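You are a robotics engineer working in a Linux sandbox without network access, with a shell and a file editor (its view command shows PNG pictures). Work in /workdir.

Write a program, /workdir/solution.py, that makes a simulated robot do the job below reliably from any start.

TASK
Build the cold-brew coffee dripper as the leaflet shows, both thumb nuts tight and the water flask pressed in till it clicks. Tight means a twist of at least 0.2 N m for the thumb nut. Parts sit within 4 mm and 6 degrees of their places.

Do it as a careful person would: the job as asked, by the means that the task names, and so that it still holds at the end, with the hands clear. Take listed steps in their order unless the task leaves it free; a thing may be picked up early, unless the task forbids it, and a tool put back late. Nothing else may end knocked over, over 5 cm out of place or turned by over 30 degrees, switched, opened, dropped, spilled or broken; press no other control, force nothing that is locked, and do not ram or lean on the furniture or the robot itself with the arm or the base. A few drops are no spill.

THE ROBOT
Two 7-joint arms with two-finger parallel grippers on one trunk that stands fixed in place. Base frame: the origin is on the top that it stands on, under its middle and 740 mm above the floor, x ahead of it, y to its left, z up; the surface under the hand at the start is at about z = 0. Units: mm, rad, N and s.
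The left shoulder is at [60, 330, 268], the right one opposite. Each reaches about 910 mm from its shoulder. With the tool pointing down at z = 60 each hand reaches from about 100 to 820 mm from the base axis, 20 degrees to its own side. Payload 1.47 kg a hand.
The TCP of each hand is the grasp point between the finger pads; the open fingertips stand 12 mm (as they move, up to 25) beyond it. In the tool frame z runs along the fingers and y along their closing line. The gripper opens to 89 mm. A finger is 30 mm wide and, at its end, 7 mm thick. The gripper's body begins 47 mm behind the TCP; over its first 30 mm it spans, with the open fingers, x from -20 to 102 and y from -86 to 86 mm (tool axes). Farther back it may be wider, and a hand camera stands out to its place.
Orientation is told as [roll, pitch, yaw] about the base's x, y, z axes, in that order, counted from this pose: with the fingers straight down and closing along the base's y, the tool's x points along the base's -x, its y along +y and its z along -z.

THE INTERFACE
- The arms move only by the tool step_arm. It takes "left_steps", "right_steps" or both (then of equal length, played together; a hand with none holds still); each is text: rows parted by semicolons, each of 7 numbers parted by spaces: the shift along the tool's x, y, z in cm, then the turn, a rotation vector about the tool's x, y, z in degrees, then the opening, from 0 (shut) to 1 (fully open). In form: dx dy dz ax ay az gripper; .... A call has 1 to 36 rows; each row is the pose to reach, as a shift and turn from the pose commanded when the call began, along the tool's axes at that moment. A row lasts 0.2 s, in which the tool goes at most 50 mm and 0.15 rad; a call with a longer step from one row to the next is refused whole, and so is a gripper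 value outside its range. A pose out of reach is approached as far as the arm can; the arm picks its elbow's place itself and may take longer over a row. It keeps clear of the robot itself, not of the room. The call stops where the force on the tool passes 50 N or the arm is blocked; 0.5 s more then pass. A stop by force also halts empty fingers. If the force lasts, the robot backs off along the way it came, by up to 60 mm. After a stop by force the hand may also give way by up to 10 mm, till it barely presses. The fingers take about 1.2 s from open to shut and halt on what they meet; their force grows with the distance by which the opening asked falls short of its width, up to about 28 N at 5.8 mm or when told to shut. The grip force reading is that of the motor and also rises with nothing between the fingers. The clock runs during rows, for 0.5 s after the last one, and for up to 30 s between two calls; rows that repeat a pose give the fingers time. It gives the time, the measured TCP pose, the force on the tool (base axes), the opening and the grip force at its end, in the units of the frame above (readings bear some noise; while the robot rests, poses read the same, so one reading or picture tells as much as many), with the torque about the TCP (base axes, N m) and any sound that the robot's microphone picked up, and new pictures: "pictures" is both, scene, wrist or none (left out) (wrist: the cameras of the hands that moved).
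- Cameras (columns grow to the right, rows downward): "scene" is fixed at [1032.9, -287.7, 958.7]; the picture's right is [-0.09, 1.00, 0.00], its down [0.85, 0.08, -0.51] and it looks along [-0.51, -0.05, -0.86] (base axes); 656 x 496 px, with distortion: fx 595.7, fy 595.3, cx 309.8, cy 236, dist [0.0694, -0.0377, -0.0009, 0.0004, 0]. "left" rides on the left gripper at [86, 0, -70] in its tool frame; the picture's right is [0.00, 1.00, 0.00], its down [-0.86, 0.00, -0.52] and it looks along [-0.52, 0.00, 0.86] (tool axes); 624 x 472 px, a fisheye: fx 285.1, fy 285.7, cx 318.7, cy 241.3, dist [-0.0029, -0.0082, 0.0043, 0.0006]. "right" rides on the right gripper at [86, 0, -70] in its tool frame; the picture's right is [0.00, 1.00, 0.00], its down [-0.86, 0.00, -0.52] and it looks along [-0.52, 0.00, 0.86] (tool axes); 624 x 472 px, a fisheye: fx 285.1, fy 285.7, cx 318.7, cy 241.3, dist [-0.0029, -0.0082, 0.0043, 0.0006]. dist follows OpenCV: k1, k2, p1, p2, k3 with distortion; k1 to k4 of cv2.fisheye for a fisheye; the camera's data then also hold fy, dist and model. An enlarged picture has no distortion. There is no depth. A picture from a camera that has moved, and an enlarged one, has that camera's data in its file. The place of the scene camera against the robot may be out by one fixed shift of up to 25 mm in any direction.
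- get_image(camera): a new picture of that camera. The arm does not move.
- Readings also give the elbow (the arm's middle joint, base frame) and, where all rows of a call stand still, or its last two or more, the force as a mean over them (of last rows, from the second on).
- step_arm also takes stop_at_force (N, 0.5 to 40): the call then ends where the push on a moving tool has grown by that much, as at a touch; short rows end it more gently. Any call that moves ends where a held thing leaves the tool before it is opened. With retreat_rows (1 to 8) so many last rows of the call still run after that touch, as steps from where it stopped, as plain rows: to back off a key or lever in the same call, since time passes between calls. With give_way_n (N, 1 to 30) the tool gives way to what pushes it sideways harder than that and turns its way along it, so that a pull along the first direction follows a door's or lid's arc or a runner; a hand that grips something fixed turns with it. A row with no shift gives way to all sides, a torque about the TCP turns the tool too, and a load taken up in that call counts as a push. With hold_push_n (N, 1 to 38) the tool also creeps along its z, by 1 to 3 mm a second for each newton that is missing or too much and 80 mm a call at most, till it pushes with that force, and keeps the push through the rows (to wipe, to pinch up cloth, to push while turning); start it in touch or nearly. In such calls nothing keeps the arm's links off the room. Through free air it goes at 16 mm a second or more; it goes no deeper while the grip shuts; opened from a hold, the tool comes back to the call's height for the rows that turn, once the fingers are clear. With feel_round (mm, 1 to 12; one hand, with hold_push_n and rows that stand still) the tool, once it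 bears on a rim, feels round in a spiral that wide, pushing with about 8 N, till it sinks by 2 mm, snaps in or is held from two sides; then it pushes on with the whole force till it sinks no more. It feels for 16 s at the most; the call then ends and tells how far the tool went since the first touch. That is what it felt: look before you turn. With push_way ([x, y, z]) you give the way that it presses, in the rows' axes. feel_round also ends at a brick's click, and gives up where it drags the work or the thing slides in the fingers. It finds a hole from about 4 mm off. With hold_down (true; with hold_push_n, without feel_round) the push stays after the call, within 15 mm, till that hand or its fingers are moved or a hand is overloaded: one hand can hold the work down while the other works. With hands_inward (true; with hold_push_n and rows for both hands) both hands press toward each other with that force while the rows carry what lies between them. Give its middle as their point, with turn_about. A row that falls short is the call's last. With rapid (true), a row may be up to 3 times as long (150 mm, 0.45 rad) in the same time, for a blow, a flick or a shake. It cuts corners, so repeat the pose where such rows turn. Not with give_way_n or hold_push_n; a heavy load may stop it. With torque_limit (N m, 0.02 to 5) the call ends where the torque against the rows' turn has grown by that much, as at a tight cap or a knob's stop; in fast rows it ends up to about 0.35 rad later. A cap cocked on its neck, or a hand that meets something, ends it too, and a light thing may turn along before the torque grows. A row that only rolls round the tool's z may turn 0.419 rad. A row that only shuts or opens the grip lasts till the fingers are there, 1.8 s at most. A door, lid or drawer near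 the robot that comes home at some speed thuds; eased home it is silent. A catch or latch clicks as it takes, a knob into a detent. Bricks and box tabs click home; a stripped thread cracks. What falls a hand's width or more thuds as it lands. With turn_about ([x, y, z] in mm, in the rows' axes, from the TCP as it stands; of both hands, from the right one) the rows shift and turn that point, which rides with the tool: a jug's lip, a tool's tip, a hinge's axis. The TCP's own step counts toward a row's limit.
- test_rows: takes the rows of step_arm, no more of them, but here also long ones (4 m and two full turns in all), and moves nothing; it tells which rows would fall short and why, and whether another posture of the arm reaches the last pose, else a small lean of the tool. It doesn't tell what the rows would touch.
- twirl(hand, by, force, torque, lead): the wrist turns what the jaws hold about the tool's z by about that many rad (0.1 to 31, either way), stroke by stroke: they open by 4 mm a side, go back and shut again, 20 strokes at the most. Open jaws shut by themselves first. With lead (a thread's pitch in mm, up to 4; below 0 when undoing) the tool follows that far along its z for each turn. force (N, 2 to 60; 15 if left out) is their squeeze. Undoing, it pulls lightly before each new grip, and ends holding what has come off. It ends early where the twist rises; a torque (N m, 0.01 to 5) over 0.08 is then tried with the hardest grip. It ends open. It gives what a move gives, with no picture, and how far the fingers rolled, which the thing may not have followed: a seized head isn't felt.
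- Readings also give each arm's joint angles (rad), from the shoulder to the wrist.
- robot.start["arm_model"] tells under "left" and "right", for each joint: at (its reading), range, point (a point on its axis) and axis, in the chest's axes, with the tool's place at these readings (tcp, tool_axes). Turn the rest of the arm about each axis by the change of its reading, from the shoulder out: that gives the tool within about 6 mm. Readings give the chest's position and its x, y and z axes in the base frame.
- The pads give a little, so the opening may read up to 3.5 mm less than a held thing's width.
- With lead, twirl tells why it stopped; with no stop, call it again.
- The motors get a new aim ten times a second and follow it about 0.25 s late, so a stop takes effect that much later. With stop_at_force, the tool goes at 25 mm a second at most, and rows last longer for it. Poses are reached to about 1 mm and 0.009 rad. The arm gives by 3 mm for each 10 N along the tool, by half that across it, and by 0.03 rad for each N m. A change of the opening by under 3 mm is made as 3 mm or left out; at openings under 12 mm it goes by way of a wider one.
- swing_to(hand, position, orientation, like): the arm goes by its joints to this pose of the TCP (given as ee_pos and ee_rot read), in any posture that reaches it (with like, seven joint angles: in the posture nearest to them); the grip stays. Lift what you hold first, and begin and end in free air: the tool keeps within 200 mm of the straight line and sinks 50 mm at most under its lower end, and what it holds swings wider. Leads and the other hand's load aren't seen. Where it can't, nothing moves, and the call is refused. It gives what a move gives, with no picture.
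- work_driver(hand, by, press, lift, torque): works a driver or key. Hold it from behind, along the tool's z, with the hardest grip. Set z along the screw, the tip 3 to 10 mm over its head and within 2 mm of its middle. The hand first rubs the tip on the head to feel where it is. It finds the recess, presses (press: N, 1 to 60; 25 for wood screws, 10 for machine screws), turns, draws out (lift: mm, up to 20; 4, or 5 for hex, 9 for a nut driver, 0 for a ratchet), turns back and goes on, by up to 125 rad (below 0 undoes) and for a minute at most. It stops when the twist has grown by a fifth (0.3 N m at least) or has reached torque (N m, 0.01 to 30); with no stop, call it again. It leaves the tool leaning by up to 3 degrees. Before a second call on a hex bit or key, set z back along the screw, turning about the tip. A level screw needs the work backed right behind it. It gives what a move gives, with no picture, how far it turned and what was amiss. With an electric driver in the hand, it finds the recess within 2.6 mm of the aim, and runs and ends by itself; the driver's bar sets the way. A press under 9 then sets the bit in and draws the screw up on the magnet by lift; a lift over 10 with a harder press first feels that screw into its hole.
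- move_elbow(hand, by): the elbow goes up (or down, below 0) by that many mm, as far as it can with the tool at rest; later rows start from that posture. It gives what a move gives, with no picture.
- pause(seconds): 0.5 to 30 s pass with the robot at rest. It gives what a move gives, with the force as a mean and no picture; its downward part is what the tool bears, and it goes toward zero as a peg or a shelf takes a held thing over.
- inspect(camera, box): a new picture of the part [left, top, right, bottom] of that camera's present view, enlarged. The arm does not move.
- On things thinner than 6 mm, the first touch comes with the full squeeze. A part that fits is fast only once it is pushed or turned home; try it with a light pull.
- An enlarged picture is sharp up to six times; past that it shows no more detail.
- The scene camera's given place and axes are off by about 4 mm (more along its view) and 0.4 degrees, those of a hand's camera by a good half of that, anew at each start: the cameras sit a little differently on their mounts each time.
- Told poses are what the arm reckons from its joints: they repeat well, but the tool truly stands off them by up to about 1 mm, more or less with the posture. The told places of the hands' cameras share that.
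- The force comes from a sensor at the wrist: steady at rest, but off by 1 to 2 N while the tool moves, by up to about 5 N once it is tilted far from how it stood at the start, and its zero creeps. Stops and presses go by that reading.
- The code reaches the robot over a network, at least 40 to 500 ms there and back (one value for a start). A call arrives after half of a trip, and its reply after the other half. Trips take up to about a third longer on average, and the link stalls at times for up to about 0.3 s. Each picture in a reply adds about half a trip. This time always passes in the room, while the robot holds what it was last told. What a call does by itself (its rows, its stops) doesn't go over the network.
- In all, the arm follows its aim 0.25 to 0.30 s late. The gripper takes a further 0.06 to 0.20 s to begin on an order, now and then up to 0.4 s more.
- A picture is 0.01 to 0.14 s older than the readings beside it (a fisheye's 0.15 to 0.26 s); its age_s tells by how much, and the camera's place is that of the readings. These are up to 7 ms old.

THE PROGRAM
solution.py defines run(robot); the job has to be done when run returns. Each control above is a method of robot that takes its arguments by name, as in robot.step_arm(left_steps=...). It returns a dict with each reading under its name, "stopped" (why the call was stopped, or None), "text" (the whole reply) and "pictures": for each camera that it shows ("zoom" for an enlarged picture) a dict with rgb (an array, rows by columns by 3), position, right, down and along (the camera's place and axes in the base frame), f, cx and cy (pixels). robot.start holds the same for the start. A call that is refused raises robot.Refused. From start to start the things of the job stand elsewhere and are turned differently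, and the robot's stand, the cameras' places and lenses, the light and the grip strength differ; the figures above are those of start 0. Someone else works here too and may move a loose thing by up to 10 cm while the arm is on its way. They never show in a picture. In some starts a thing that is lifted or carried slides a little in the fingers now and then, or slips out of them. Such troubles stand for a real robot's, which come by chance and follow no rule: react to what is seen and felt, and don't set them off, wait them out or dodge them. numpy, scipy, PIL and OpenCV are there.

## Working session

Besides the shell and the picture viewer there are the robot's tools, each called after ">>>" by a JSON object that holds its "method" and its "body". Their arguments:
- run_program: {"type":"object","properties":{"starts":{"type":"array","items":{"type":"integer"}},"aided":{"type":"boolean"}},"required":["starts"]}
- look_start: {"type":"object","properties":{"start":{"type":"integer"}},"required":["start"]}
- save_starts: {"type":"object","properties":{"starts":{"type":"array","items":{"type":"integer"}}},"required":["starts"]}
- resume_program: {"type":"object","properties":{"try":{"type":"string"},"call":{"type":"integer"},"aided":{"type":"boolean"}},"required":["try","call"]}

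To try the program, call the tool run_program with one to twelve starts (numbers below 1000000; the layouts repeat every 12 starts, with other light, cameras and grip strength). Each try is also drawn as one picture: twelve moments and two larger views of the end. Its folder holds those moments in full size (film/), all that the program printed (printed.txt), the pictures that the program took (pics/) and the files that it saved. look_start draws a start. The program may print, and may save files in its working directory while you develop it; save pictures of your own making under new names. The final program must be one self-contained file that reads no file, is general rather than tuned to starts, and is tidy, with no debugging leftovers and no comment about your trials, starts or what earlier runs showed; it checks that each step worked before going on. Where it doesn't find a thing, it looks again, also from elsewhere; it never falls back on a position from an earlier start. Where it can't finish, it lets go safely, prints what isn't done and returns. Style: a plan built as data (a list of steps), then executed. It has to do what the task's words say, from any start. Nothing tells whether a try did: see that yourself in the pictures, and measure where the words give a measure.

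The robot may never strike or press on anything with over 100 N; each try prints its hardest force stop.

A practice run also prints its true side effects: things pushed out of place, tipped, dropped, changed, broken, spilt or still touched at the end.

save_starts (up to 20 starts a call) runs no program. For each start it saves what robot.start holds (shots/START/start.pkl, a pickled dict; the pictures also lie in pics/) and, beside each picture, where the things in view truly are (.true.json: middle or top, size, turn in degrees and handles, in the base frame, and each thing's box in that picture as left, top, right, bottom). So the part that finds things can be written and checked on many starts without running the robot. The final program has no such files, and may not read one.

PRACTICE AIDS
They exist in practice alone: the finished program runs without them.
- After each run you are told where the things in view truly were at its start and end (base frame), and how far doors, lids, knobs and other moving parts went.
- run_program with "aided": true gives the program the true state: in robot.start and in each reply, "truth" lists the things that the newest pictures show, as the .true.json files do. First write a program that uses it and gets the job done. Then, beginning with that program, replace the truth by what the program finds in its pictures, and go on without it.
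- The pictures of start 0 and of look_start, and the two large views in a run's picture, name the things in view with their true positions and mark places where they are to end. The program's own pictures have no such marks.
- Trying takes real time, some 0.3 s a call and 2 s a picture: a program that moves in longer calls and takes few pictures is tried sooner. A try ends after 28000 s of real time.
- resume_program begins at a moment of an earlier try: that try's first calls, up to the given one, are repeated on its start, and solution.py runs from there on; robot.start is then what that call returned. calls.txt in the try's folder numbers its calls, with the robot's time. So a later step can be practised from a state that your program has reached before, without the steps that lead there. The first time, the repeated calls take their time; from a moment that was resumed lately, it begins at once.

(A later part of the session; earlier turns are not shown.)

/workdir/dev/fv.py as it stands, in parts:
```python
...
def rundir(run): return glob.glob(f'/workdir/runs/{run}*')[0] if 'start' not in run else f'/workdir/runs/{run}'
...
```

```bash
cd /workdir && ./lg 017_start33 'step_arm r {1}\|swing_to\|alikes' 200 | sed -n '/set in the first nut/,$p' | grep -v "step_arm" | head -120
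```

```text
===== set in the first nut
RELAY
  fit#103 track thumb nut | 0.82 p1.2 [ 0.3  0.5 -1.3] [-0.   0.4 -0. ]
  fit#104 track thumb nut | 0.82 p1.2 [-0.  -0.  -0.4] [0.  0.2 0. ]
  fit#105 track_held thumb nut | 0.83 p1.2 [ 0.3 -0.1 -0.1] [ 0.2 -0.2  0. ]
REFUSED Refused: it found no way there; nothing moved [ 0.71  0.56 -0.01  1.68 -1.11  1.24  2.4 ] [ 0.33  0.49 -0.06  1.76  0.16  1.36  0.19]
  fit#106 track_held thumb nut | 0.86 p1.2 [-0.8 -0.   1.5] [ 0.8 -3.7  0. ]
  fit#107 track thumb nut | 0.87 p1.2 [0.4 0.5 0.1] [ 0.  -0.3  0. ]
RELAY
  fit#108 track thumb nut | 0.87 p1.2 [-0.  -0.3  0.1] [ 0.  0. -0.]
  fit#109 track thumb nut | 0.89 p1.2 [-0.4 -0.1 -0.3] [-0.1 -0.1 -0. ]
  fit#110 track_held thumb nut | 0.86 p1.2 [ 0.3 -0.1 -0.1] [-0.1 -0.5 -0. ]
  fit#111 track_held thumb nut | 0.85 p1.2 [ 0.2 -0.1  0. ] [ 0.1  0.1 -0. ]
  fit#112 track thumb nut | 0.86 p1.2 [0.2 0.6 0.1] [-0.  0. -0.]
RELAY
  fit#113 track thumb nut | 0.86 p1.2 [-0.2  0.1  0.3] [ 0.1  0.1 -0. ]
  fit#114 track thumb nut | 0.89 p1.2 [ 0.3 -0.2 -0.6] [-0.1 -0.  -0. ]
  fit#115 track_held thumb nut | 0.86 p1.2 [ 0.8 -0.2 -0.3] [-0.1 -0.4  0. ]
  fit#116 track_held thumb nut | 0.85 p1.2 [0.2 0.  0.1] [-0.1  0.1  0. ]
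  fit#117 track thumb nut | 0.86 p1.2 [0.1 0.9 0.3] [-0.1 -0.   0. ]
RELAY
  fit#118 track thumb nut | 0.87 p1.2 [ 0.1 -0.1 -0.1] [ 0. -0. -0.]
  fit#119 track thumb nut | 0.89 p1.2 [-0.2  0.1 -0.2] [-0.1 -0.1 -0. ]
  fit#120 track_held thumb nut | 0.85 p1.2 [ 0.4 -0.1 -0.1] [-0.7 -0.2  0. ]
  fit#121 track_held thumb nut | 0.85 p1.2 [-0.1 -0.2 -0.1] [-0.  -0.1 -0. ]
  fit#122 track thumb nut | 0.87 p1.2 [0.4 0.2 0.6] [-0.2  0.2  0. ]
SETBACK the thumb nut can't be gripped where it seems to be 
===== set in the first nut
  fit#123 examine thumb nut | 0.83 p3 [-0.3 -0.6  1.8] [ 0.  -0.1 -0. ]
   alikes [0.83 0.55]
RELAY
  fit#124 track thumb nut | 0.04 p1.2 [0.7 0.3 0.2] [-0.2 -0.1 -0. ]
SETBACK the thumb nut isn't where it was 
===== set in the first nut
  fit#125 examine thumb nut | 0.04 p3 [ 0.8  0.4 -0.9] [-5.1  2.5 -0. ]
   alikes [ 0.04 -0.1 ]
  fit#126 examine thumb nut | 0.15 p3 [ 0.8  0.4 -0.9] [-4.1 -1.  -0. ]
gather thumb nut ((1.05), ([ 777., -523.,    6.]))
  fit#127 examine thumb nut | 0.81 p3 [ 0.9  0.1 -1.8] [ 0.9 -0.5 -0. ]
   alikes [0.81 0.72]
  fit#128 examine thumb nut | 0.81 p3 [ 0.1  0.1 -0.3] [-0.1  0.2  0. ]
RELAY
  fit#129 track thumb nut | 0.87 p1.2 [ 0.2  0.5 -1.3] [-0.  -0.1 -0. ]
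  fit#130 track thumb nut | 0.87 p1.2 [ 0.2  0.1 -0.9] [-0.   0.1  0. ]
  fit#131 track_held thumb nut | 0.86 p1.2 [ 0.5 -0.2  0.1] [-1.3 -0.2  0. ]
  fit#132 track_held thumb nut | 0.85 p1.2 [ 0.1 -0.  -0.1] [-0.1  0.   0. ]
  fit#133 track thumb nut | 0.87 p1.2 [1.  0.  0.3] [-0.2  0.1 -0. ]
RELAY
  fit#134 track thumb nut | 0.86 p1.2 [-0.1 -0.2  0. ] [-0.1 -0.  -0. ]
  fit#135 track thumb nut | 0.90 p1.2 [ 0.1  0.2 -0.3] [ 0. -0. -0.]
  fit#136 track_held thumb nut | 0.85 p1.2 [ 0.5 -0.2 -0.1] [-0.2 -0.2 -0. ]
  fit#137 track_held thumb nut | 0.86 p1.2 [-0.1  0.1 -0.2] [-0.1 -0.1 -0. ]
  fit#138 track thumb nut | 0.85 p1.2 [0.4 0.1 0.4] [-0.3 -0.3 -0. ]
RELAY
  fit#139 track thumb nut | 0.88 p1.2 [ 0.4  0.2 -0.2] [-0. -0.  0.]
  fit#140 track thumb nut | 0.89 p1.2 [-0.3 -0.2 -0. ] [-0. -0. -0.]
  fit#141 track_held thumb nut | 0.85 p1.2 [ 0.6 -0.2 -0.1] [-0.4 -0.1 -0. ]
  fit#142 track_held thumb nut | 0.85 p1.2 [-0.  -0.  -0.1] [-0.1 -0.1 -0. ]
  fit#143 track thumb nut | 0.87 p1.2 [1.1 0.4 0.4] [-0.1  0.1 -0. ]
RELAY
  fit#144 track thumb nut | 0.87 p1.2 [-0.1  0.1  0. ] [-0. -0. -0.]
  fit#145 track thumb nut | 0.90 p1.2 [-0.2 -0.3 -0.3] [-0. -0. -0.]
  fit#146 track_held thumb nut | 0.85 p1.2 [ 0.7 -0.3  0.1] [-0.1 -0.3 -0. ]
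  fit#147 track_held thumb nut | 0.85 p1.2 [-0.  0.  0.] [-0. -0.  0.]
  fit#148 track thumb nut | 0.86 p1.2 [0.4 0.9 0.3] [-0.1  0.1  0. ]
SETBACK the thumb nut can't be gripped where it seems to be 
===== set in the first nut
  fit#149 examine thumb nut | 0.80 p3 [-0.7 -1.   2. ] [-0.  -0.1 -0. ]
   alikes [0.8  0.54]
  fit#150 examine thumb nut | 0.80 p3 [0.6 0.1 0.1] [-0.1 -0.1 -0. ]
RELAY
  fit#151 track thumb nut | 0.81 p1.2 [ 0.4 -0.2 -1.6] [-0.1  0.3  0. ]
  fit#152 track thumb nut | 0.82 p1.2 [-0.1  0.1 -0.5] [ 0.  -0.1 -0. ]
  fit#153 track_held thumb nut | 0.78 p1.2 [-0.2 -0.1 -0.2] [ 0.  -0.2 -0. ]
  fit#154 track_held thumb nut | 0.87 p1.2 [-0.3  0.1  0.3] [-0.  -0.3 -0. ]
  fit#155 track thumb nut | 0.87 p1.2 [0.6 0.6 0.3] [-0.   0.1  0. ]
RELAY
  fit#156 track thumb nut | 0.86 p1.2 [ 0.2 -0.6  2.5] [ 0.1  0.1 -0. ]
  fit#157 track thumb nut | 0.88 p1.2 [ 0.  -0.1  0.1] [-0. -0.  0.]
  fit#158 track_held thumb nut | 0.88 p1.2 [ 0.2  0.1 -0.7] [-0.6 -0.1  0. ]
  fit#159 track_held thumb nut | 0.86 p1.2 [ 0.4 -0.3 -1.7] [ 0.7 -2.1  0. ]
  fit#160 track thumb nut | 0.86 p1.2 [-0.  -0.2  0.7] [ 0.2 -0.2 -0. ]
  fit#161 track thumb nut | 0.87 p1.2 [-0.2  0.5  0.5] [ 0.1  0.  -0. ]
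  fit#162 track thumb nut | 0.89 p1.2 [-0.   0.2 -0.3] [-0. -0. -0.]
  fit#163 track_held thumb nut | 0.90 p1.2 [-0.2 -0.2 -0.3] [-0.  -0.1 -0. ]
  fit#164 track_held thumb nut | 0.90 p1.2 [ 0.1 -0.1 -0. ] [ 0.  -0.1 -0. ]
  fit#165 track_dripper plinth | 0.91 p1.2 [0.2 0.  0.1] [ 0.1 -0.2 -0. ]
   miss [  0.53  -0.27 -30.81] h 59.81 turn 0.15
  fit#166 track_held thumb nut | 0.89 p1.2 [-0.   0.1 -0. ] [-0.  0. -0.]
  fit#167 track_dripper plinth | 0.86 p1.2 [-0.2  0.1  0. ] [-0.   0.3 -0. ]
   miss [ 0.74  0.34 -9.95] h 28.95 turn 0.16
  fit#168 track_held thumb nut | 0.90 p1.2 [-0.1  0.   0. ] [ 0.  0. -0.]
  fit#169 track_dripper plinth | 0.85 p1.2 [ 0.   0.  -0.1] [-0.2  0.2  0.1]
   miss [-0.82 -0.77 -2.11] h 19.11 turn 0.14
   stop at 8.81 [-0.6  0.2 -0.2]
===== tighten the first nut
   [729] t1603 twirl r {'by': 31, 'force': 15, 'torque': 0.3, 'lead': 1.25} -> [299.1, -216.3, 285.9] F[-1.4, 0.1, -0.4] g41.3  ['fingers rolled: 19.373', 'strokes: 7']
   [730] t1665 twirl r {'by': 31, 'force': 15, 'torque': 0.3, 'lead': 1.25} -> [298.8, -217.0, 282.9] F[-1.3, 0.6, -0.4] g41.3  ['fingers rolled: 15.708', 'strokes: 6']
   [731] t1699 twirl r {'by': 31, 'force': 15, 'torque': 0.3, 'lead': 1.25} -> [298.3, -216.5, 282.4] F[-1.3, 0.2, -0.2] g40.6 the twist at the wrist rose to the torque asked for ['fingers rolled: 3.1
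  fit#170 track_dripper plinth | 0.89 p1.2 [ 0.9  0.7 -0.1] [-0.2  0.1  1.7]
  fit#171 track thumb nut | 0.91 p1.2 [-0.2 -0.8  1.9] [-0.1 -0.1 -0. ]
   seated? [1.13 0.22 1.93] 0.08
===== set in the second nut
RELAY
  fit#172 track thumb nut | 0.87 p1.2 [ 0.4 -0.  -1.4] [ 0.1 -0.  -0. ]
  fit#173 track thumb nut | 0.91 p1.2 [ 0.  -0.  -0.4] [-0.1  0.1  0. ]
  fit#174 track_held thumb nut | 0.85 p1.2 [ 0.1 -0.2 -0.7] [-0.1 -0.3  0. ]
  fit#175 track_held thumb nut | 0.84 p1.2 [-0.1 -0.1  0. ] [0.1 0.1 0. ]
  fit#176 track thumb nut | 0.86 p1.2 [0.  0.2 0.3] [-0.   0.2 -0. ]
RELAY
  fit#177 track thumb nut | 0.87 p1.2 [ 0.  -0.3 -0. ] [ 0.1 -0.   0. ]
  fit#178 track thumb nut | 0.89 p1.2 [-0.2 -0.2 -0.4] [-0.2  0.1  0. ]
  fit#179 track_held thumb nut | 0.84 p1.2 [ 0.3 -0.2 -0.2] [ 0.  -0.2 -0. ]
  fit#180 track_held thumb nut | 0.83 p1.2 [-0.1  0.1 -0.1] [-0.1 -0.1  0. ]
  fit#181 track thumb nut | 0.86 p1.2 [0.3 0.3 0.5] [-0.   0.1 -0. ]
RELAY
  fit#182 track thumb nut | 0.87 p1.2 [-0.2 -0.2  0.3] [ 0.  0. -0.]
  fit#183 track thumb nut | 0.88 p1.2 [-0.2  0.1 -0.1] [-0.2  0.   0. ]
  fit#184 track_held thumb nut | 0.86 p1.2 [ 0.1 -0.2 -0.3] [-0.2 -0.1 -0. ]
  fit#185 track_held thumb nut | 0.85 p1.2 [-0.  -0.1 -0.1] [ 0. -0. -0.]
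```

```bash
cd /workdir/dev && cat > t21.py <<'EOF'
from fv import *
run=sys.argv[1]; F=L(rundir(run)+'/fits.pkl')
np.set_printoptions(precision=2)
for i in map(int,sys.argv[2:]):
    e=F[i]; n,p=e['items'][0][:2]; t=e['arms']['right'][0]
    print(i,e['tag'],n,p[:3,3].round(1),'axis',p[:3,2],'| tool',t[:3,3].round(),'z',t[:3,2],'y',t[:3,1])
EOF
python3 t21.py 017_start33 104 105 106 107 109 110 111 112 114 115 116 117 152 153 154 155 157 158 159 160 162 163; cd ..;  ./lg 017_start33 'step_arm r {1}\|alikes' 200 | grep -B6 -A8 "slipped" | head -60
```

```text
104 track thumb nut [ 606.2 -147.7   18. ] axis [-0.01  0.   -1.  ] | tool [ 582. -107.   45.] z [ 0.43 -0.76 -0.48] y [-0.87 -0.5   0.01]
105 track_held thumb nut [ 607.3 -147.    68.4] axis [-0.    0.01 -1.  ] | tool [ 598. -132.   79.] z [ 0.45 -0.76 -0.47] y [-0.86 -0.5   0.  ]
106 track_held thumb nut [ 480.3 -176.2   76.2] axis [-1.    0.01  0.06] | tool [ 493. -176.   94.] z [-0.46  0.   -0.89] y [ 0.   -1.   -0.01]
107 track thumb nut [ 481.4 -176.1   25.8] axis [-1.    0.01  0.  ] | tool [ 521. -177.   96.] z [-0.41  0.   -0.91] y [ 0.02 -1.   -0.01]
109 track thumb nut [ 481.6 -175.9   25.2] axis [-1.    0.01  0.  ] | tool [ 499. -175.   76.] z [-0.47  0.   -0.88] y [-0.01 -1.   -0.  ]
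110 track_held thumb nut [ 481.3 -175.6   75.2] axis [-1.    0.01  0.01] | tool [ 482. -176.   94.] z [-0.47  0.01 -0.88] y [-0.01 -1.   -0.01]
111 track_held thumb nut [ 481.9 -175.6   75.8] axis [-1. -0. -0.] | tool [ 482. -176.   95.] z [-0.46  0.01 -0.89] y [ 0.   -1.   -0.01]
112 track thumb nut [ 481.2 -176.5   25.6] axis [-1. -0.  0.] | tool [ 510. -177.   97.] z [-0.46  0.01 -0.89] y [ 0.   -1.   -0.01]
114 track thumb nut [ 481.4 -176.6   25.6] axis [-1. -0.  0.] | tool [ 498. -176.   75.] z [-0.47  0.01 -0.88] y [ 0.   -1.   -0.01]
115 track_held thumb nut [ 481.8 -176.4   74.5] axis [-1.   -0.    0.01] | tool [ 482. -177.   94.] z [-0.47  0.01 -0.88] y [ 0.   -1.   -0.01]
116 track_held thumb nut [ 481.4 -175.6   76.2] axis [-1.   -0.01  0.  ] | tool [ 482. -176.   96.] z [-0.46  0.01 -0.89] y [ 0.   -1.   -0.01]
117 track thumb nut [ 481.8 -176.7   25.4] axis [-1.  0.  0.] | tool [ 510. -178.   98.] z [-0.46  0.01 -0.89] y [-0.01 -1.   -0.01]
152 track thumb nut [ 776.1 -523.3   17.9] axis [ 0.  0. -1.] | tool [ 730. -537.   44.] z [ 0.85  0.23 -0.47] y [ 0.26 -0.97 -0.  ]
153 track_held thumb nut [ 775.9 -522.9   68.4] axis [-0.  0. -1.] | tool [ 759. -528.   79.] z [ 0.86  0.23 -0.47] y [ 0.26 -0.97 -0.  ]
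154 track_held thumb nut [ 614.6 -297.5   76.2] axis [-0.    1.    0.01] | tool [ 615. -309.   93.] z [-0.    0.47 -0.89] y [-1. -0.  0.]
155 track thumb nut [ 616.2 -297.5   25.6] axis [-0.  1.  0.] | tool [ 616. -336.   95.] z [-0.01  0.46 -0.89] y [-1. -0.  0.]
157 track thumb nut [ 615.6 -294.9   25.9] axis [-0.  1.  0.] | tool [ 616. -231.   52.] z [ 0.   -0.94 -0.34] y [-1. -0.  0.]
158 track_held thumb nut [ 615.2 -295.5   75. ] axis [-0.    1.    0.01] | tool [ 615. -264.   90.] z [-0.   -0.94 -0.35] y [-1.    0.01 -0.  ]
159 track_held thumb nut [331.5  -7.3  58.3] axis [0.02 0.02 1.  ] | tool [344.   0.  91.] z [-0.29 -0.18 -0.94] y [ 0.49 -0.87  0.01]
160 track thumb nut [332.2  -7.4  12. ] axis [ 0. -0.  1.] | tool [362.  10. 101.] z [-0.27 -0.16 -0.95] y [ 0.49 -0.87  0.  ]
162 track thumb nut [331.6  -7.1  12.2] axis [ 0. -0.  1.] | tool [332.  -7.  78.] z [-0.    0.01 -1.  ] y [ 0.71 -0.71 -0.01]
163 track_held thumb nut [331.4  -7.3  61.7] axis [ 0. -0.  1.] | tool [331.  -8.  92.] z [-0. -0. -1.] y [ 0.71 -0.71  0.  ]
   [1112] t2683 swing_to r {} -> [510.1, -177.6, 97.6] F[-3.2, -0.4, 0.0] g53.0  
  fit#265 track thumb nut | 0.86 p1.2 [ 0.   0.1 -0.1] [-0.  0. -0.]
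   [1115] t2686 step_arm r {3, 'saf': 6} -> [498.0, -176.8, 76.2] F[-3.3, -0.7, -0.1] g53.0  
  fit#266 track thumb nut | 0.88 p1.2 [0.1 0.1 0.1] [-0.1  0.1  0. ]
   [1118] t2690 step_arm r {9, 'saf': 6} -> [482.5, -176.6, 44.5] F[-3.4, -0.8, 0.3] g53.0  
   [1120] t2694 step_arm r {5, 'saf': 15} -> [482.1, -175.8, 95.1] F[-3.5, -0.9, -0.3] g26.5  
SETBACK the thumb nut slipped out of the fingers 
===== set in the second nut
   [1123] t2700 step_arm r {5, 'saf': 20} -> [482.0, -176.7, 144.8] F[-3.1, -0.5, -0.3] g10.1  
   [1125] t2703 swing_to r {} -> [531.5, -118.4, 239.6] F[-2.9, -0.8, -0.3] g88.9  
   [1128] t2707 swing_to r {} -> [414.6, -116.9, 238.9] F[-2.1, -0.8, -0.5] g88.9  
   [1131] t2714 swing_to r {} -> [454.0, -193.9, 252.1] F[-2.6, -0.3, -0.2] g88.9  
   [1134] t2719 swing_to r {} -> [529.8, -234.4, 238.4] F[-3.1, 0.2, -0.3] g88.9  
gather thumb nut ((1.09), ([ 458., -175.,   18.]))
   [1137] t2724 swing_to r {} -> [453.1, -166.0, 131.2] F[-2.8, -0.3, -0.3] g88.9  
--
   [1257] t3001 swing_to r {} -> [474.1, -140.5, 96.7] F[-2.7, -1.8, -0.5] g53.0  
  fit#294 track thumb nut | 0.84 p1.2 [ 0.  -0.  -0.1] [ 0. -0.  0.]
   [1260] t3004 step_arm r {3, 'saf': 6} -> [473.7, -153.4, 74.4] F[-2.1, -1.6, -0.1] g53.0  
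  fit#295 track thumb nut | 0.86 p1.2 [ 0.3 -0.2 -0. ] [ 0.2 -0.1  0. ]
   [1263] t3008 step_arm r {9, 'saf': 6} -> [473.4, -169.3, 43.7] F[-2.4, -1.6, -0.1] g53.0  
   [1265] t3011 step_arm r {5, 'saf': 15} -> [473.2, -168.4, 78.2] F[-2.6, -1.9, -0.3] g0.0 row 4 (right hand): the held thing left the tool 
SETBACK the thumb nut slipped out of the fingers 
===== set in the second nut
   [1267] t3016 step_arm r {7, 'saf': 20} -> [473.0, -168.6, 148.5] F[-2.1, -1.7, -0.3] g10.1  
   [1269] t3020 swing_to r {} -> [532.0, -118.8, 239.0] F[-2.5, -1.0, -0.2] g88.9  
   [1272] t3024 swing_to r {} -> [415.7, -118.1, 238.8] F[-2.0, -0.8, -0.7] g88.9  
   [1275] t3031 swing_to r {} -> [454.4, -193.8, 252.4] F[-2.4, -0.5, -0.2] g88.9  
   [1278] t3035 swing_to r {} -> [530.5, -235.2, 238.6] F[-3.1, 0.1, -0.5] g88.9  
gather thumb nut ((1.02), ([ 461., -177.,   24.]))
   [1281] t3040 swing_to r {} -> [457.6, -166.4, 136.5] F[-2.8, -0.2, -0.4] g88.9  
```

```bash
cd /workdir && for s in 25 30 33; do ./lg 017_start$s 'step_arm r {1}\|alikes' 200 | grep "=====\|seated\|stop at\|SETBACK\|RELAY\|miss" | sed 's/===== /\n/; s/  */ /g; s/ h [0-9.]* turn/ t/' | tr -d '\n' | sed 's/set in the/\n/g; s/tighten/\n T/g' | cut -c1-330; echo; done
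```

```text
find the parts
 first post miss [ 0.43 1.13 -39.88] t 0.24 miss [ 0.44 0.23 -9.46] t 0.34 miss [ 0.2 -0.04 -1.77] t 0.93 stop at 24.47 [ 0.5 -0.6 0.2] stop at -1.15 [-0.1 -0.8 0.4] seated? [-2.17 -1.44 -0.02] 0.96
 second post miss [ 0.78 0.72 -38.15] t 1.06 miss [ -0.45 -0.02 -10.01] t 0.47 miss [ 0.46 0.09 -1.7 ] t 0.56 stop at 25.10 [ 0.1 -0.4 0. ] stop at -0.75 [ 0.3 -1. 0.1] seated? [-2.84 -2.8 -0.01] 1.33 seated? [ 0.15 0.51 -0.05] 0.08
 carafe miss [ 1.26 1.54 -121.02] t 2.66 miss [-1.36 0.73 -9.63] t 2.35 miss [-0.31 -0.83 -2.05] t 0.78 stop at 2.34 [ 0. -0.4 0. ] seated? [ 0.22 -0.82 0.09] 0.17
 wide shelf miss [ 38.01 39.68 -30.56] t 0.36 miss [ 0.81 -0.45 -34.02] t 0.31 miss [-0.61 -0.02 -1.67] t 0.32 stop at 0.37 [ 0.1 -0.3 -0.4] seated? [ 0.71 -0.63 0.27] 0.26
 grounds glass miss [ -0.55 -0.37 -32.95] t 0.32 miss [ 0. 0.4 -10.08] t 0.31 miss [ 0.24 0.46 -2.25] t 0.30 stop at 0.55 [-0.2 -0.2 -0.2] seated? [-0.38 0.46 0. ] 0.03
 sieve miss [ -0.73 1.61 -38.71] t 1.66 miss [ -0.2 0.36 -10.33] t 0.25 miss [-0.34 0.32 -2.2 ] t 0.11 stop at 0.90 [-0.4 -0.2 0.4] seated? [ 0.01 -0.23 -0.09] 0.20
 narrow shelf miss [ 39.52 38.96 -31.97] t 0.23 miss [ -0.13 -0.05 -10.18] t 0.17 miss [-0.33 0.25 -1.77] t 0.21 stop at 0.77 [ 0. -0.2 -0.3] seated? [ 0.68 -0.21 1.08] 0.11
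 first nut miss [ 0.45 0.09 -30.13] t 0.20 miss [ 0.05 0.34 -11.03] t 0.11 miss [-0.65 0.49 -1.64] t 0.03 stop at 8.84 [-0.2 0. -0.4]
 T the first nut seated? [-0.13 1.26 1.14] 0.43
 second nutRELAY miss [ 0.09 -0.66 -30.32] t 0.31 miss [ -0.57 -0.3 -10.38] t 0.34 miss [-1.39 0.28 -2.11] t 0.40 stop at 15.31 [ 0. -0.2 -0.1] stop at 14.82 [-0.1 -0.3 -0.4] stop at 8.01 [ 0.4 -0.6 -2.6]
 T the second nut seated? [ 0.27 -0.03 0.12] 0.47make sure that the first nut is still tight seated? [ 0.32 -0.52 0.62] 0.09
 valve miss [ 0.21 0.36 -37.17] t 0.19 miss [ 0.25 0.46 -20.04] t 0.15 miss [ 0.05 -0.28 -1.56] t 0.15 stop at 0.26 [ 0.1 -0.3 -0.1] seated? [ 0.28 -0.61 0.43] 0.72
 flask miss [ 0.21 0.03 -31.35] t 0.32 miss [ 0.4 0.16 -9.99] t 0.31 miss [ 0.1 0.12 -1.6 ] t 0.29 stop at 1.30 [ 0.7 -0.6 0.2] seated? [-0.25 0.26 -0.19] 0.05press the flask in
 lidSETBACK the lid isn't where it was 
 lidRELAYSETBACK the lid can't be gripped where it seems to be 
 lid miss [ -0.46 0.23 -38.46] t 3.30 miss [-0.1 0.62 -9.99] t 0.37 miss [-0.24 -0.17 -2.36] t 0.42 stop at 0.56 [ 0.1 -0.6 0. ] seated? [-0.48 0.27 0.05] 0.26

find the parts
 first post miss [ -0.34 0.3 -39.61] t 0.93 miss [ -1.6 -2.07 -11.06] t 2.36 miss [ 0.28 0.18 -2.46] t 0.18 stop at 0.76 [-0.7 0.2 0.4] seated? [-0.25 0.11 0.52] 0.14
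 second post miss [ -0.32 0.92 -38.22] t 0.66 miss [ 0.08 -0.53 -10.28] t 0.64 miss [-0.16 0.34 -1.64] t 0.69 stop at -0.15 [-1. -0.6 0.1] seated? [-1.36 -1.06 -0.26] 0.81
 carafe miss [ 1.34 -0.51 -121.35] t 1.19 miss [ 0.85 0.43 -10.1 ] t 0.33 miss [-1.07 0.15 -0.9 ] t 1.71 stop at 1.85 [-0.9 -0.5 -0.2] seated? [-0.78 0.15 -0.11] 0.25
 wide shelf miss [ 38.93 39.09 -31.32] t 0.32 miss [ -0.13 0.42 -33.19] t 0.52 miss [ 0.15 -0.05 -2.07] t 0.44 stop at 0.37 [-0.2 -0.7 0.3] seated? [ 0.27 -0.17 0.4 ] 0.20
 grounds glass miss [ 0.45 0.04 -33.17] t 0.23 miss [-0.32 -0.14 -9.65] t 0.21 miss [-0.24 0.36 -2.18] t 0.21 stop at 0.48 [-0.5 -0.9 0.3] seated? [-0.48 -0.53 -0.05] 0.45
 sieve miss [ 0.18 0.54 -39.8 ] t 0.06 miss [ 0.25 -0.55 -10.17] t 0.02 miss [-0. 0.28 -1.83] t 0.02 stop at 0.13 [-0.6 -0.6 0. ] seated? [-0.35 -0.37 -0.4 ] 1.02
 narrow shelf miss [ 39.76 39.87 -30.72] t 0.24 miss [ -0.21 0.41 -10.52] t 0.31 miss [-0.56 -0.04 -2.14] t 0.32 stop at 0.34 [-0.4 -0.7 0.6] seated? [-0.43 -0.23 0.69] 0.05
 first nut miss [ 1.04 -0.01 -30.35] t 0.41 miss [ 0.03 0.08 -10.23] t 0.08 miss [-0.5 0.45 -2.54] t 0.04 stop at 8.94 [-0.3 -1.1 0.2]
 T the first nut seated? [ 0.37 -0.29 1.25] 0.30
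 second nutRELAY miss [ -0.68 -1.4 -31.32] t 0.23 miss [ -0.19 -0.33 -10.8 ] t 0.24 miss [-0.89 -0.38 -2.39] t 0.28 stop at 15.69 [-0.8 -0.9 0.3] stop at 7.79 [-1.7 0.3 0.2]
 T the second nut seated? [-0.27 -0.3 1.27] 0.13make sure that the first nut is still tight seated? [-0.34 -0.79 0.56] 0.12
 valve miss [ 0.09 -0.26 -37.91] t 0.31 miss [ 0.23 0.11 -19.28] t 0.31 miss [ 0.31 -0.16 -2.04] t 0.34 stop at 0.64 [-0.8 -1.1 0.2] seated? [ 0.49 -1.39 0.85] 0.72
 flaskSETBACK the right arm finds no way 
 flaskSETBACK the right arm finds no way 
 flaskSETBACK the right arm finds no way 
 flaskSETBACK the right arm finds no way 
 flaskSETBACK the right arm finds no way 
 flaskSETBACK the right arm finds no way 
 flaskSETBACK the right arm finds no way 
 flaskSETBACK the right arm finds no way 

find the parts
 first post miss [ -2.07 -0.36 -39.5 ] t 1.40 miss [ 1.62 0.1 -9.64] t 1.33 miss [ 1.14 1.08 -1.57] t 1.55 stop at 24.40 [-1.3 -1.8 0.3] stop at 23.80 [-0.9 -1.8 0.5] stop at 23.58 [-0.2 -3.6 1.8] stop at 22.62 [-0.7 -2.3 1.9] miss [ -0.94 0.27 -42.37] t 0.70 miss [ -0.62 -0.83 -10.1 ] t 1.10 miss [-0.43 0.71 -2.1 ] t 0.18 stop 
 second post miss [ -1.66 0.71 -39.17] t 0.08 miss [ 0.43 0.3 -9.75] t 0.30 miss [ 0.71 0.74 -2.09] t 1.08 stop at 24.73 [-1. -1.6 0.5] stop at -1.00 [-1.3 -1.6 0.4] seated? [-0.77 -0.91 -0.33] 0.59
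 carafe miss [ 0.8 0.11 -120.42] t 0.92 miss [ 0.48 1.55 -9.93] t 1.78 miss [ 0.15 -1.21 -2.07] t 0.91 stop at 2.44 [-0.9 -1.1 1.1] seated? [ 0.17 -0.65 0.06] 0.12
 wide shelf miss [ 39.78 38.32 -30.93] t 0.58 miss [ 0.67 0.69 -33.91] t 0.38 miss [-0.54 0.03 -2.39] t 0.57 stop at 0.49 [-0.6 -0.2 0.9] seated? [ 0.44 -0.29 0.5 ] 0.43
 grounds glass miss [ 0.79 -0.65 -42.03] t 0.39 miss [ -0.53 -0.13 -10.09] t 0.38 miss [-0.55 -0.13 -2.23] t 0.37 stop at 0.47 [0.5 2.5 4. ] seated? [-2.63 -2.66 1.9 ] 0.29 seated? [-0.43 -0.44 -0.09] 0.11
 sieve miss [ -0.63 -1.01 -40.3 ] t 0.24 miss [ 0.3 -0.2 -9.38] t 0.28 miss [ 0.33 0.71 -2.19] t 0.30 stop at -0.11 [-0.3 0.1 0.6] seated? [ 0.35 -0.03 -0.5 ] 0.98
 narrow shelf miss [ 39.16 38.97 -31.16] t 0.22 miss [ -0.34 -0.17 -10.28] t 0.20 miss [ 0.24 0.16 -1.79] t 0.15 stop at 0.79 [ 0. -0.1 0.8] seated? [-0.28 -0.47 0.74] 0.05
 first nutRELAYRELAYRELAYRELAYSETBACK the thumb nut can't be gripped where it seems to be 
 first nutRELAYSETBACK the thumb nut isn't where it was 
 first nutRELAYRELAYRELAYRELAYSETBACK the thumb nut can't be gripped where it seems to be 
 first nutRELAYRELAY miss [ 0.53 -0.27 -30.81] t 0.15 miss [ 0.74 0.34 -9.95] t 0.16 miss [-0.82 -0.77 -2.11] t 0.14 stop at 8.81 [-0.6 0.2 -0.2]
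 T the first nut seated? [1.13 0.22 1.93] 0.08
 second nutRELAYRELAYRELAYRELAYSETBACK the thumb nut can't be gripped where it seems to be 
 second nutRELAYRELAYRELAYRELAYSETBACK the thumb nut can't be gripped where it seems to be 
 second nutRELAYRELAYRELAYRELAYSETBACK the thumb nut can't be gripped where it seems to be 
 second nutRELAYRELAYRELAYRELAYSETBACK the thumb nut can't be gripped where it seems to be 
 second nutRELAYRELAYSETBACK the thumb nut slipped out of the fingers 
 second nutRELAYRELAYRELAYRELAYSETBACK the thumb nut can't be gripped where it seems to be 
 second nutRELAYRELAYSETBACK the thumb nut slipped out of the fingers 
 second nutRELAYRELAYRELAYRELAYSETBACK the thumb nut can't be gripped where it seems to be 
```

```bash
cd /workdir && ./lg 017_start25 'step_arm r {1}\|alikes' 200 | sed -n '/press the flask/,$p' | cut -c1-170; grep -h "fit#" runs/017_start{24,25,30,33}/log.txt | awk '{for(i=1;i<=NF;i++) if($i=="|"){a=$(i+1)}; if(a<0.68) print}' | cut -c1-120 | head -40
```

```text
===== press the flask in
   [516] t1282 swing_to r {} -> [355.0, -267.9, 430.1] F[0.1, -0.4, -0.5] g49.2  
  fit#145 track_dripper plinth | 0.90 p1.2 [-0.9 -0.2  0.1] [-0.1  0.1 -0.3]
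   [519] t1285 step_arm r {3, 'saf': 6} -> [354.8, -268.7, 404.7] F[0.3, -0.4, -0.4] g49.2  
  fit#146 track_dripper plinth | 0.92 p1.2 [0.3 0.2 0.1] [-0.  0. -0.]
   [522] t1289 step_arm r {9, 'saf': 6} -> [354.2, -268.7, 370.6] F[0.2, -0.5, -0.5] g49.2  
   [523] t1294 step_arm r {22, 'saf': 22} -> [354.3, -267.7, 363.3] F[0.4, -0.2, -0.6] g51.5 row 21 TOUCH ['heard: snap']
   [524] t1296 step_arm r {7} -> [354.1, -268.8, 426.2] F[0.3, -0.4, -0.4] g48.8  
===== set in the lid
   [526] t1300 swing_to r {} -> [337.6, -273.5, 486.1] F[0.1, -0.3, -0.5] g45.5  
   [527] t1302 swing_to r {} -> [113.2, -84.8, 112.7] F[0.4, -0.4, -0.5] g45.5  
  fit#147 track lid | 0.88 p1.2 [-0.2 -0.2 -0.1] [ 0.2 -0.1 -0. ]
   [530] t1305 step_arm r {3, 'saf': 6} -> [112.2, -85.3, 87.8] F[0.3, -0.6, -0.1] g45.5  
  fit#148 track lid | 0.18 p1.2 [ 0.6 -0.1 -0.1] [-0.6  1.  -0. ]
SETBACK the lid isn't where it was 
===== set in the lid
   [533] t1308 step_arm r {1, 'saf': 20} -> [112.5, -85.1, 98.1] F[0.0, -0.2, -0.7] g45.5  
   [534] t1310 step_arm r {4, 'saf': 20} -> [113.2, -85.3, 137.2] F[0.2, -0.5, -0.2] g45.5  
   [536] t1315 swing_to r {} -> [135.6, -107.3, 156.8] F[0.7, 0.0, -0.1] g88.8  
   [539] t1320 swing_to r {} -> [139.2, -115.7, 163.4] F[0.1, -0.3, -0.2] g88.8  
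   [540] t1322 swing_to r {} -> [113.9, -86.5, 160.6] F[0.0, -0.2, -0.3] g88.8  
  fit#149 examine lid | 0.10 p3 [ 0.2 -1.6  4.5] [ 7.8 -0.6 -0. ]
   alikes [ 0.1  -0.21]
  fit#150 examine lid | 0.84 p3 [ 1. -0. -7.] [-16.5  14.6   0. ]
RELAY
SETBACK the lid can't be gripped where it seems to be 
===== set in the lid
   [543] t1332 swing_to r {} -> [218.9, -53.4, 240.1] F[0.2, -0.2, -0.4] g88.8  
   [544] t1336 swing_to r {} -> [134.9, -136.3, 148.7] F[0.3, -0.2, -0.5] g88.8  
   [547] t1340 swing_to r {} -> [157.2, 19.9, 404.8] F[0.5, 0.3, -0.2] g88.8  
   [548] t1342 swing_to r {} -> [104.4, -147.5, 145.0] F[-0.1, -0.1, 0.0] g88.8  
  fit#151 examine lid | 0.87 p3 [-0.5  0.2 -0. ] [-0.2 -0.1 -0. ]
   alikes [ 0.72 -0.32]
  fit#152 examine lid | 0.90 p3 [-0.  -0.1  0.3] [-0.1  0.   0. ]
   [552] t1351 swing_to r {} -> [117.8, 89.6, 268.1] F[0.8, -0.2, -0.6] g46.0  
   [553] t1353 swing_to r {} -> [155.8, -79.7, 155.8] F[0.3, -0.4, -0.7] g46.0  
   [554] t1354 swing_to r {} -> [145.2, -120.0, 109.1] F[0.2, 0.0, -0.6] g46.0  
  fit#153 track lid | 0.87 p1.2 [0.  0.2 0.7] [ 0. -0. -0.]
   [557] t1357 step_arm r {3, 'saf': 6} -> [140.7, -126.4, 86.5] F[0.3, -0.5, -0.4] g46.0  
  fit#154 track lid | 0.89 p1.2 [0.1 0.  0.2] [-0.1  0.1 -0. ]
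   [560] t1361 step_arm r {9, 'saf': 6} -> [137.3, -133.2, 51.3] F[-0.1, -0.3, -0.9] g46.0  
   [562] t1366 step_arm r {5, 'saf': 15} -> [137.1, -134.0, 102.2] F[0.1, -0.4, -0.8] g19.6  
  fit#155 track_held lid | 0.92 p1.2 [ 0.3 -0.1 -0.2] [ 0.1 -0.2 -0. ]
   [565] t1369 swing_to r {} -> [351.8, -281.1, 478.3] F[0.0, -0.1, -0.5] g19.6  
   [566] t1370 swing_to r {} -> [356.5, -263.2, 435.2] F[0.5, -0.6, -0.8] g19.6  
  fit#156 track_held lid | 0.91 p1.2 [0.1 0.1 0.4] [ 1.7 -3.   0. ]
  fit#157 track_dripper plinth | 0.92 p1.2 [-0.  -0.  -0.4] [-0.   0.  -0.1]
   miss [ -0.46   0.23 -38.46] h 60.46 turn 3.30
   [569] t1374 step_arm r {8, 'saf': 5} -> [356.5, -264.7, 396.6] F[0.0, -0.6, -0.6] g19.6  
  fit#158 track_held lid | 0.92 p1.2 [-0.1  0.   0.1] [ 0.1  0.  -0. ]
  fit#159 track_dripper plinth | 0.95 p1.2 [-0.1  0.2  0.2] [-0.1 -0.1  0. ]
   miss [-0.1   0.62 -9.99] h 21.99 turn 0.37
   [572] t1377 step_arm r {3, 'saf': 5} -> [356.6, -264.4, 386.4] F[-0.2, -0.2, -0.6] g19.6  
  fit#160 track_held lid | 0.92 p1.2 [-0.1  0.   0. ] [ 0.1  0.  -0. ]
  fit#161 track_dripper plinth | 0.94 p1.2 [-0.1 -0.4 -0.4] [-0.1  0.2  0.2]
   miss [-0.24 -0.17 -2.36] h 12.36 turn 0.42
   [575] t1380 step_arm r {1, 'saf': 5} -> [356.4, -264.4, 384.0] F[0.2, -0.4, -0.6] g19.6  
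   [576] t1384 step_arm r {17, 'saf': 5} -> [356.3, -263.9, 374.7] F[0.1, -0.6, 0.0] g19.6 row 15 TOUCH 
   stop at 0.56 [ 0.1 -0.6  0. ]
   [578] t1388 step_arm r {6, 'saf': 8} -> [359.8, -249.8, 433.2] F[-0.1, -0.2, -0.5] g46.0  
  fit#162 track_dripper plinth | 0.91 p1.2 [0.1 0.2 0.3] [ 0.4 -0.1 -0.3]
  fit#163 track lid | 0.86 p1.2 [-0.1  0.2 -0.3] [ 0.4 -0.1 -0. ]
   seated? [-0.48  0.27  0.05] 0.26
   [581] t1393 swing_to r {} -> [130.0, -600.2, 399.7] F[0.0, -0.2, -0.4] g46.0  
  fit#52 track_dripper plinth | 0.66 p7 [-0.6  1.3  0.2] [-0.5 -0.2 -0.1]
  fit#148 track lid | 0.18 p1.2 [ 0.6 -0.1 -0.1] [-0.6  1.  -0. ]
  fit#149 examine lid | 0.10 p3 [ 0.2 -1.6  4.5] [ 7.8 -0.6 -0. ]
  fit#11 examine thumb nut | 0.46 p3 [ 0.6 -0.2  0.7] [-4.6 -0.   0. ]
  fit#50 track_dripper plinth | 0.64 p1.2 [-0.1  0.3 -0. ] [-0.  0.  0.]
  fit#7 examine grounds glass | 0.29 p3 [ 1.4  2.9 -0.3] [ 2.9 -4.6  0. ]
  fit#8 examine grounds glass | 0.37 p3 [-6.3  6.3 -1.1] [ 0.  0. -0.]
  fit#68 track grounds glass | 0.67 p7 [-2.7  3.   1.7] [3.8 3.4 0. ]
  fit#69 track grounds glass | 0.51 p1.2 [ 2.  -1.9 -0.1] [ 0.   0.1 -0. ]
  fit#124 track thumb nut | 0.04 p1.2 [0.7 0.3 0.2] [-0.2 -0.1 -0. ]
  fit#125 examine thumb nut | 0.04 p3 [ 0.8  0.4 -0.9] [-5.1  2.5 -0. ]
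  fit#126 examine thumb nut | 0.15 p3 [ 0.8  0.4 -0.9] [-4.1 -1.  -0. ]
```

```bash
cd /workdir/dev && python3 fv.py 017_start25 4 147 148 150 151 017_start33:7 8 9 68 69 && python3 t21.py 017_start25 147 150 151 152 153;  python3 t21.py 017_start33 7 8 9 68 69 70; grep -n "gather" ../runs/017_start33/log.txt | head -14 | cut -c1-200
```

```text
147 track lid [113.1 -84.7  11.7] axis [-0. -0.  1.] | tool [113. -85. 113.] z [ 0.  0. -1.] y [ 0.97 -0.26  0.  ]
150 examine lid [ 134.6 -138.7   30.1] axis [ 0.  0. -1.] | tool [114. -87. 161.] z [ 0.13 -0.02 -0.99] y [0.12 0.99 0.  ]
151 examine lid [ 134.4 -138.3   30.1] axis [ 0.  0. -1.] | tool [ 105. -147.  145.] z [ 0.36  0.09 -0.93] y [-0.24  0.97  0.  ]
152 examine lid [ 134.4 -138.3   11.2] axis [0. 0. 1.] | tool [ 105. -147.  145.] z [ 0.36  0.09 -0.93] y [-0.24  0.97  0.  ]
153 track lid [ 134.4 -138.1   12. ] axis [-0.  0.  1.] | tool [ 145. -120.  109.] z [-0.13 -0.23 -0.97] y [ 0.86 -0.5  -0.  ]
7 examine grounds glass [686.2 -23.5  73.1] axis [-0.49 -0.46 -0.74] | tool [638. -19. 180.] z [ 0.33 -0.18 -0.93] y [0.49 0.87 0.  ]
8 examine grounds glass [631.9 -81.9  12.3] axis [0.68 0.68 0.26] | tool [638. -19. 180.] z [ 0.33 -0.18 -0.93] y [0.49 0.87 0.  ]
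9 examine carafe [ 141.  -250.8    2.8] axis [-0.09 -0.1   0.99] | tool [ 120. -186.  169.] z [ 0.2  -0.46 -0.87] y [ 0.02  0.89 -0.46]
68 track grounds glass [181.1 134.5  19.6] axis [-0.72  0.69  0.07] | tool [ 131. -600.  399.] z [ 0.  0. -1.] y [-1.  0.  0.]
69 track grounds glass [181.2 134.2  22.2] axis [-0.72  0.69  0.07] | tool [ 131. -600.  399.] z [ 0.  0. -1.] y [-1.  0.  0.]
70 track_held grounds glass [182.2 131.5  76. ] axis [-0.72  0.7   0.03] | tool [ 131. -600.  399.] z [ 0.  0. -1.] y [-1.  0.  0.]
32:gather narrow shelf ((1.22), ([ 587., -474.,   23.])) ((0.45), ([  81., -180.,   10.]))
37:gather wide shelf ((1.12), ([ 509., -396.,   23.])) ((0.25), ([  88., -189.,    8.]))
41:gather post ((1.16), ([ 439., -183.,   26.]))
46:gather post ((1.22), ([ 484., -137.,   25.]))
51:gather flask ((0.96), ([306., -77.,  39.]))
56:gather lid ((1.06), ([  78., -184.,   19.]))
61:gather grounds glass ((0.42), ([671., -39.,  45.])) ((0.24), ([153., 161.,  18.])) ((0.15), ([ 990., -292.,   19.])) ((0.05), ([53., -5., 20.])) ((-0.12), ([ 922., -200.,   54.]))
69:gather carafe ((0.92), ([ 135., -254.,   41.]))
74:gather valve ((1.05), ([256.,  10.,  33.]))
80:gather thumb nut ((1.15), ([ 606., -149.,    9.]))
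85:gather thumb nut ((1.06), ([ 774., -425.,    7.]))
90:gather sieve ((1.01), ([340.,  29.,  31.]))
108:gather grounds glass ((0.69), ([155., 159.,  24.])) ((-0.12), ([ 511., -389.,   32.])) ((-0.44), ([727., -27.,  58.])) ((-0.48), ([ 586., -474.,   20.])) ((-1.15), ([ 954., -209.,   -5.]))
502:gather thumb nut ((1.05), ([ 777., -523.,    6.]))
```

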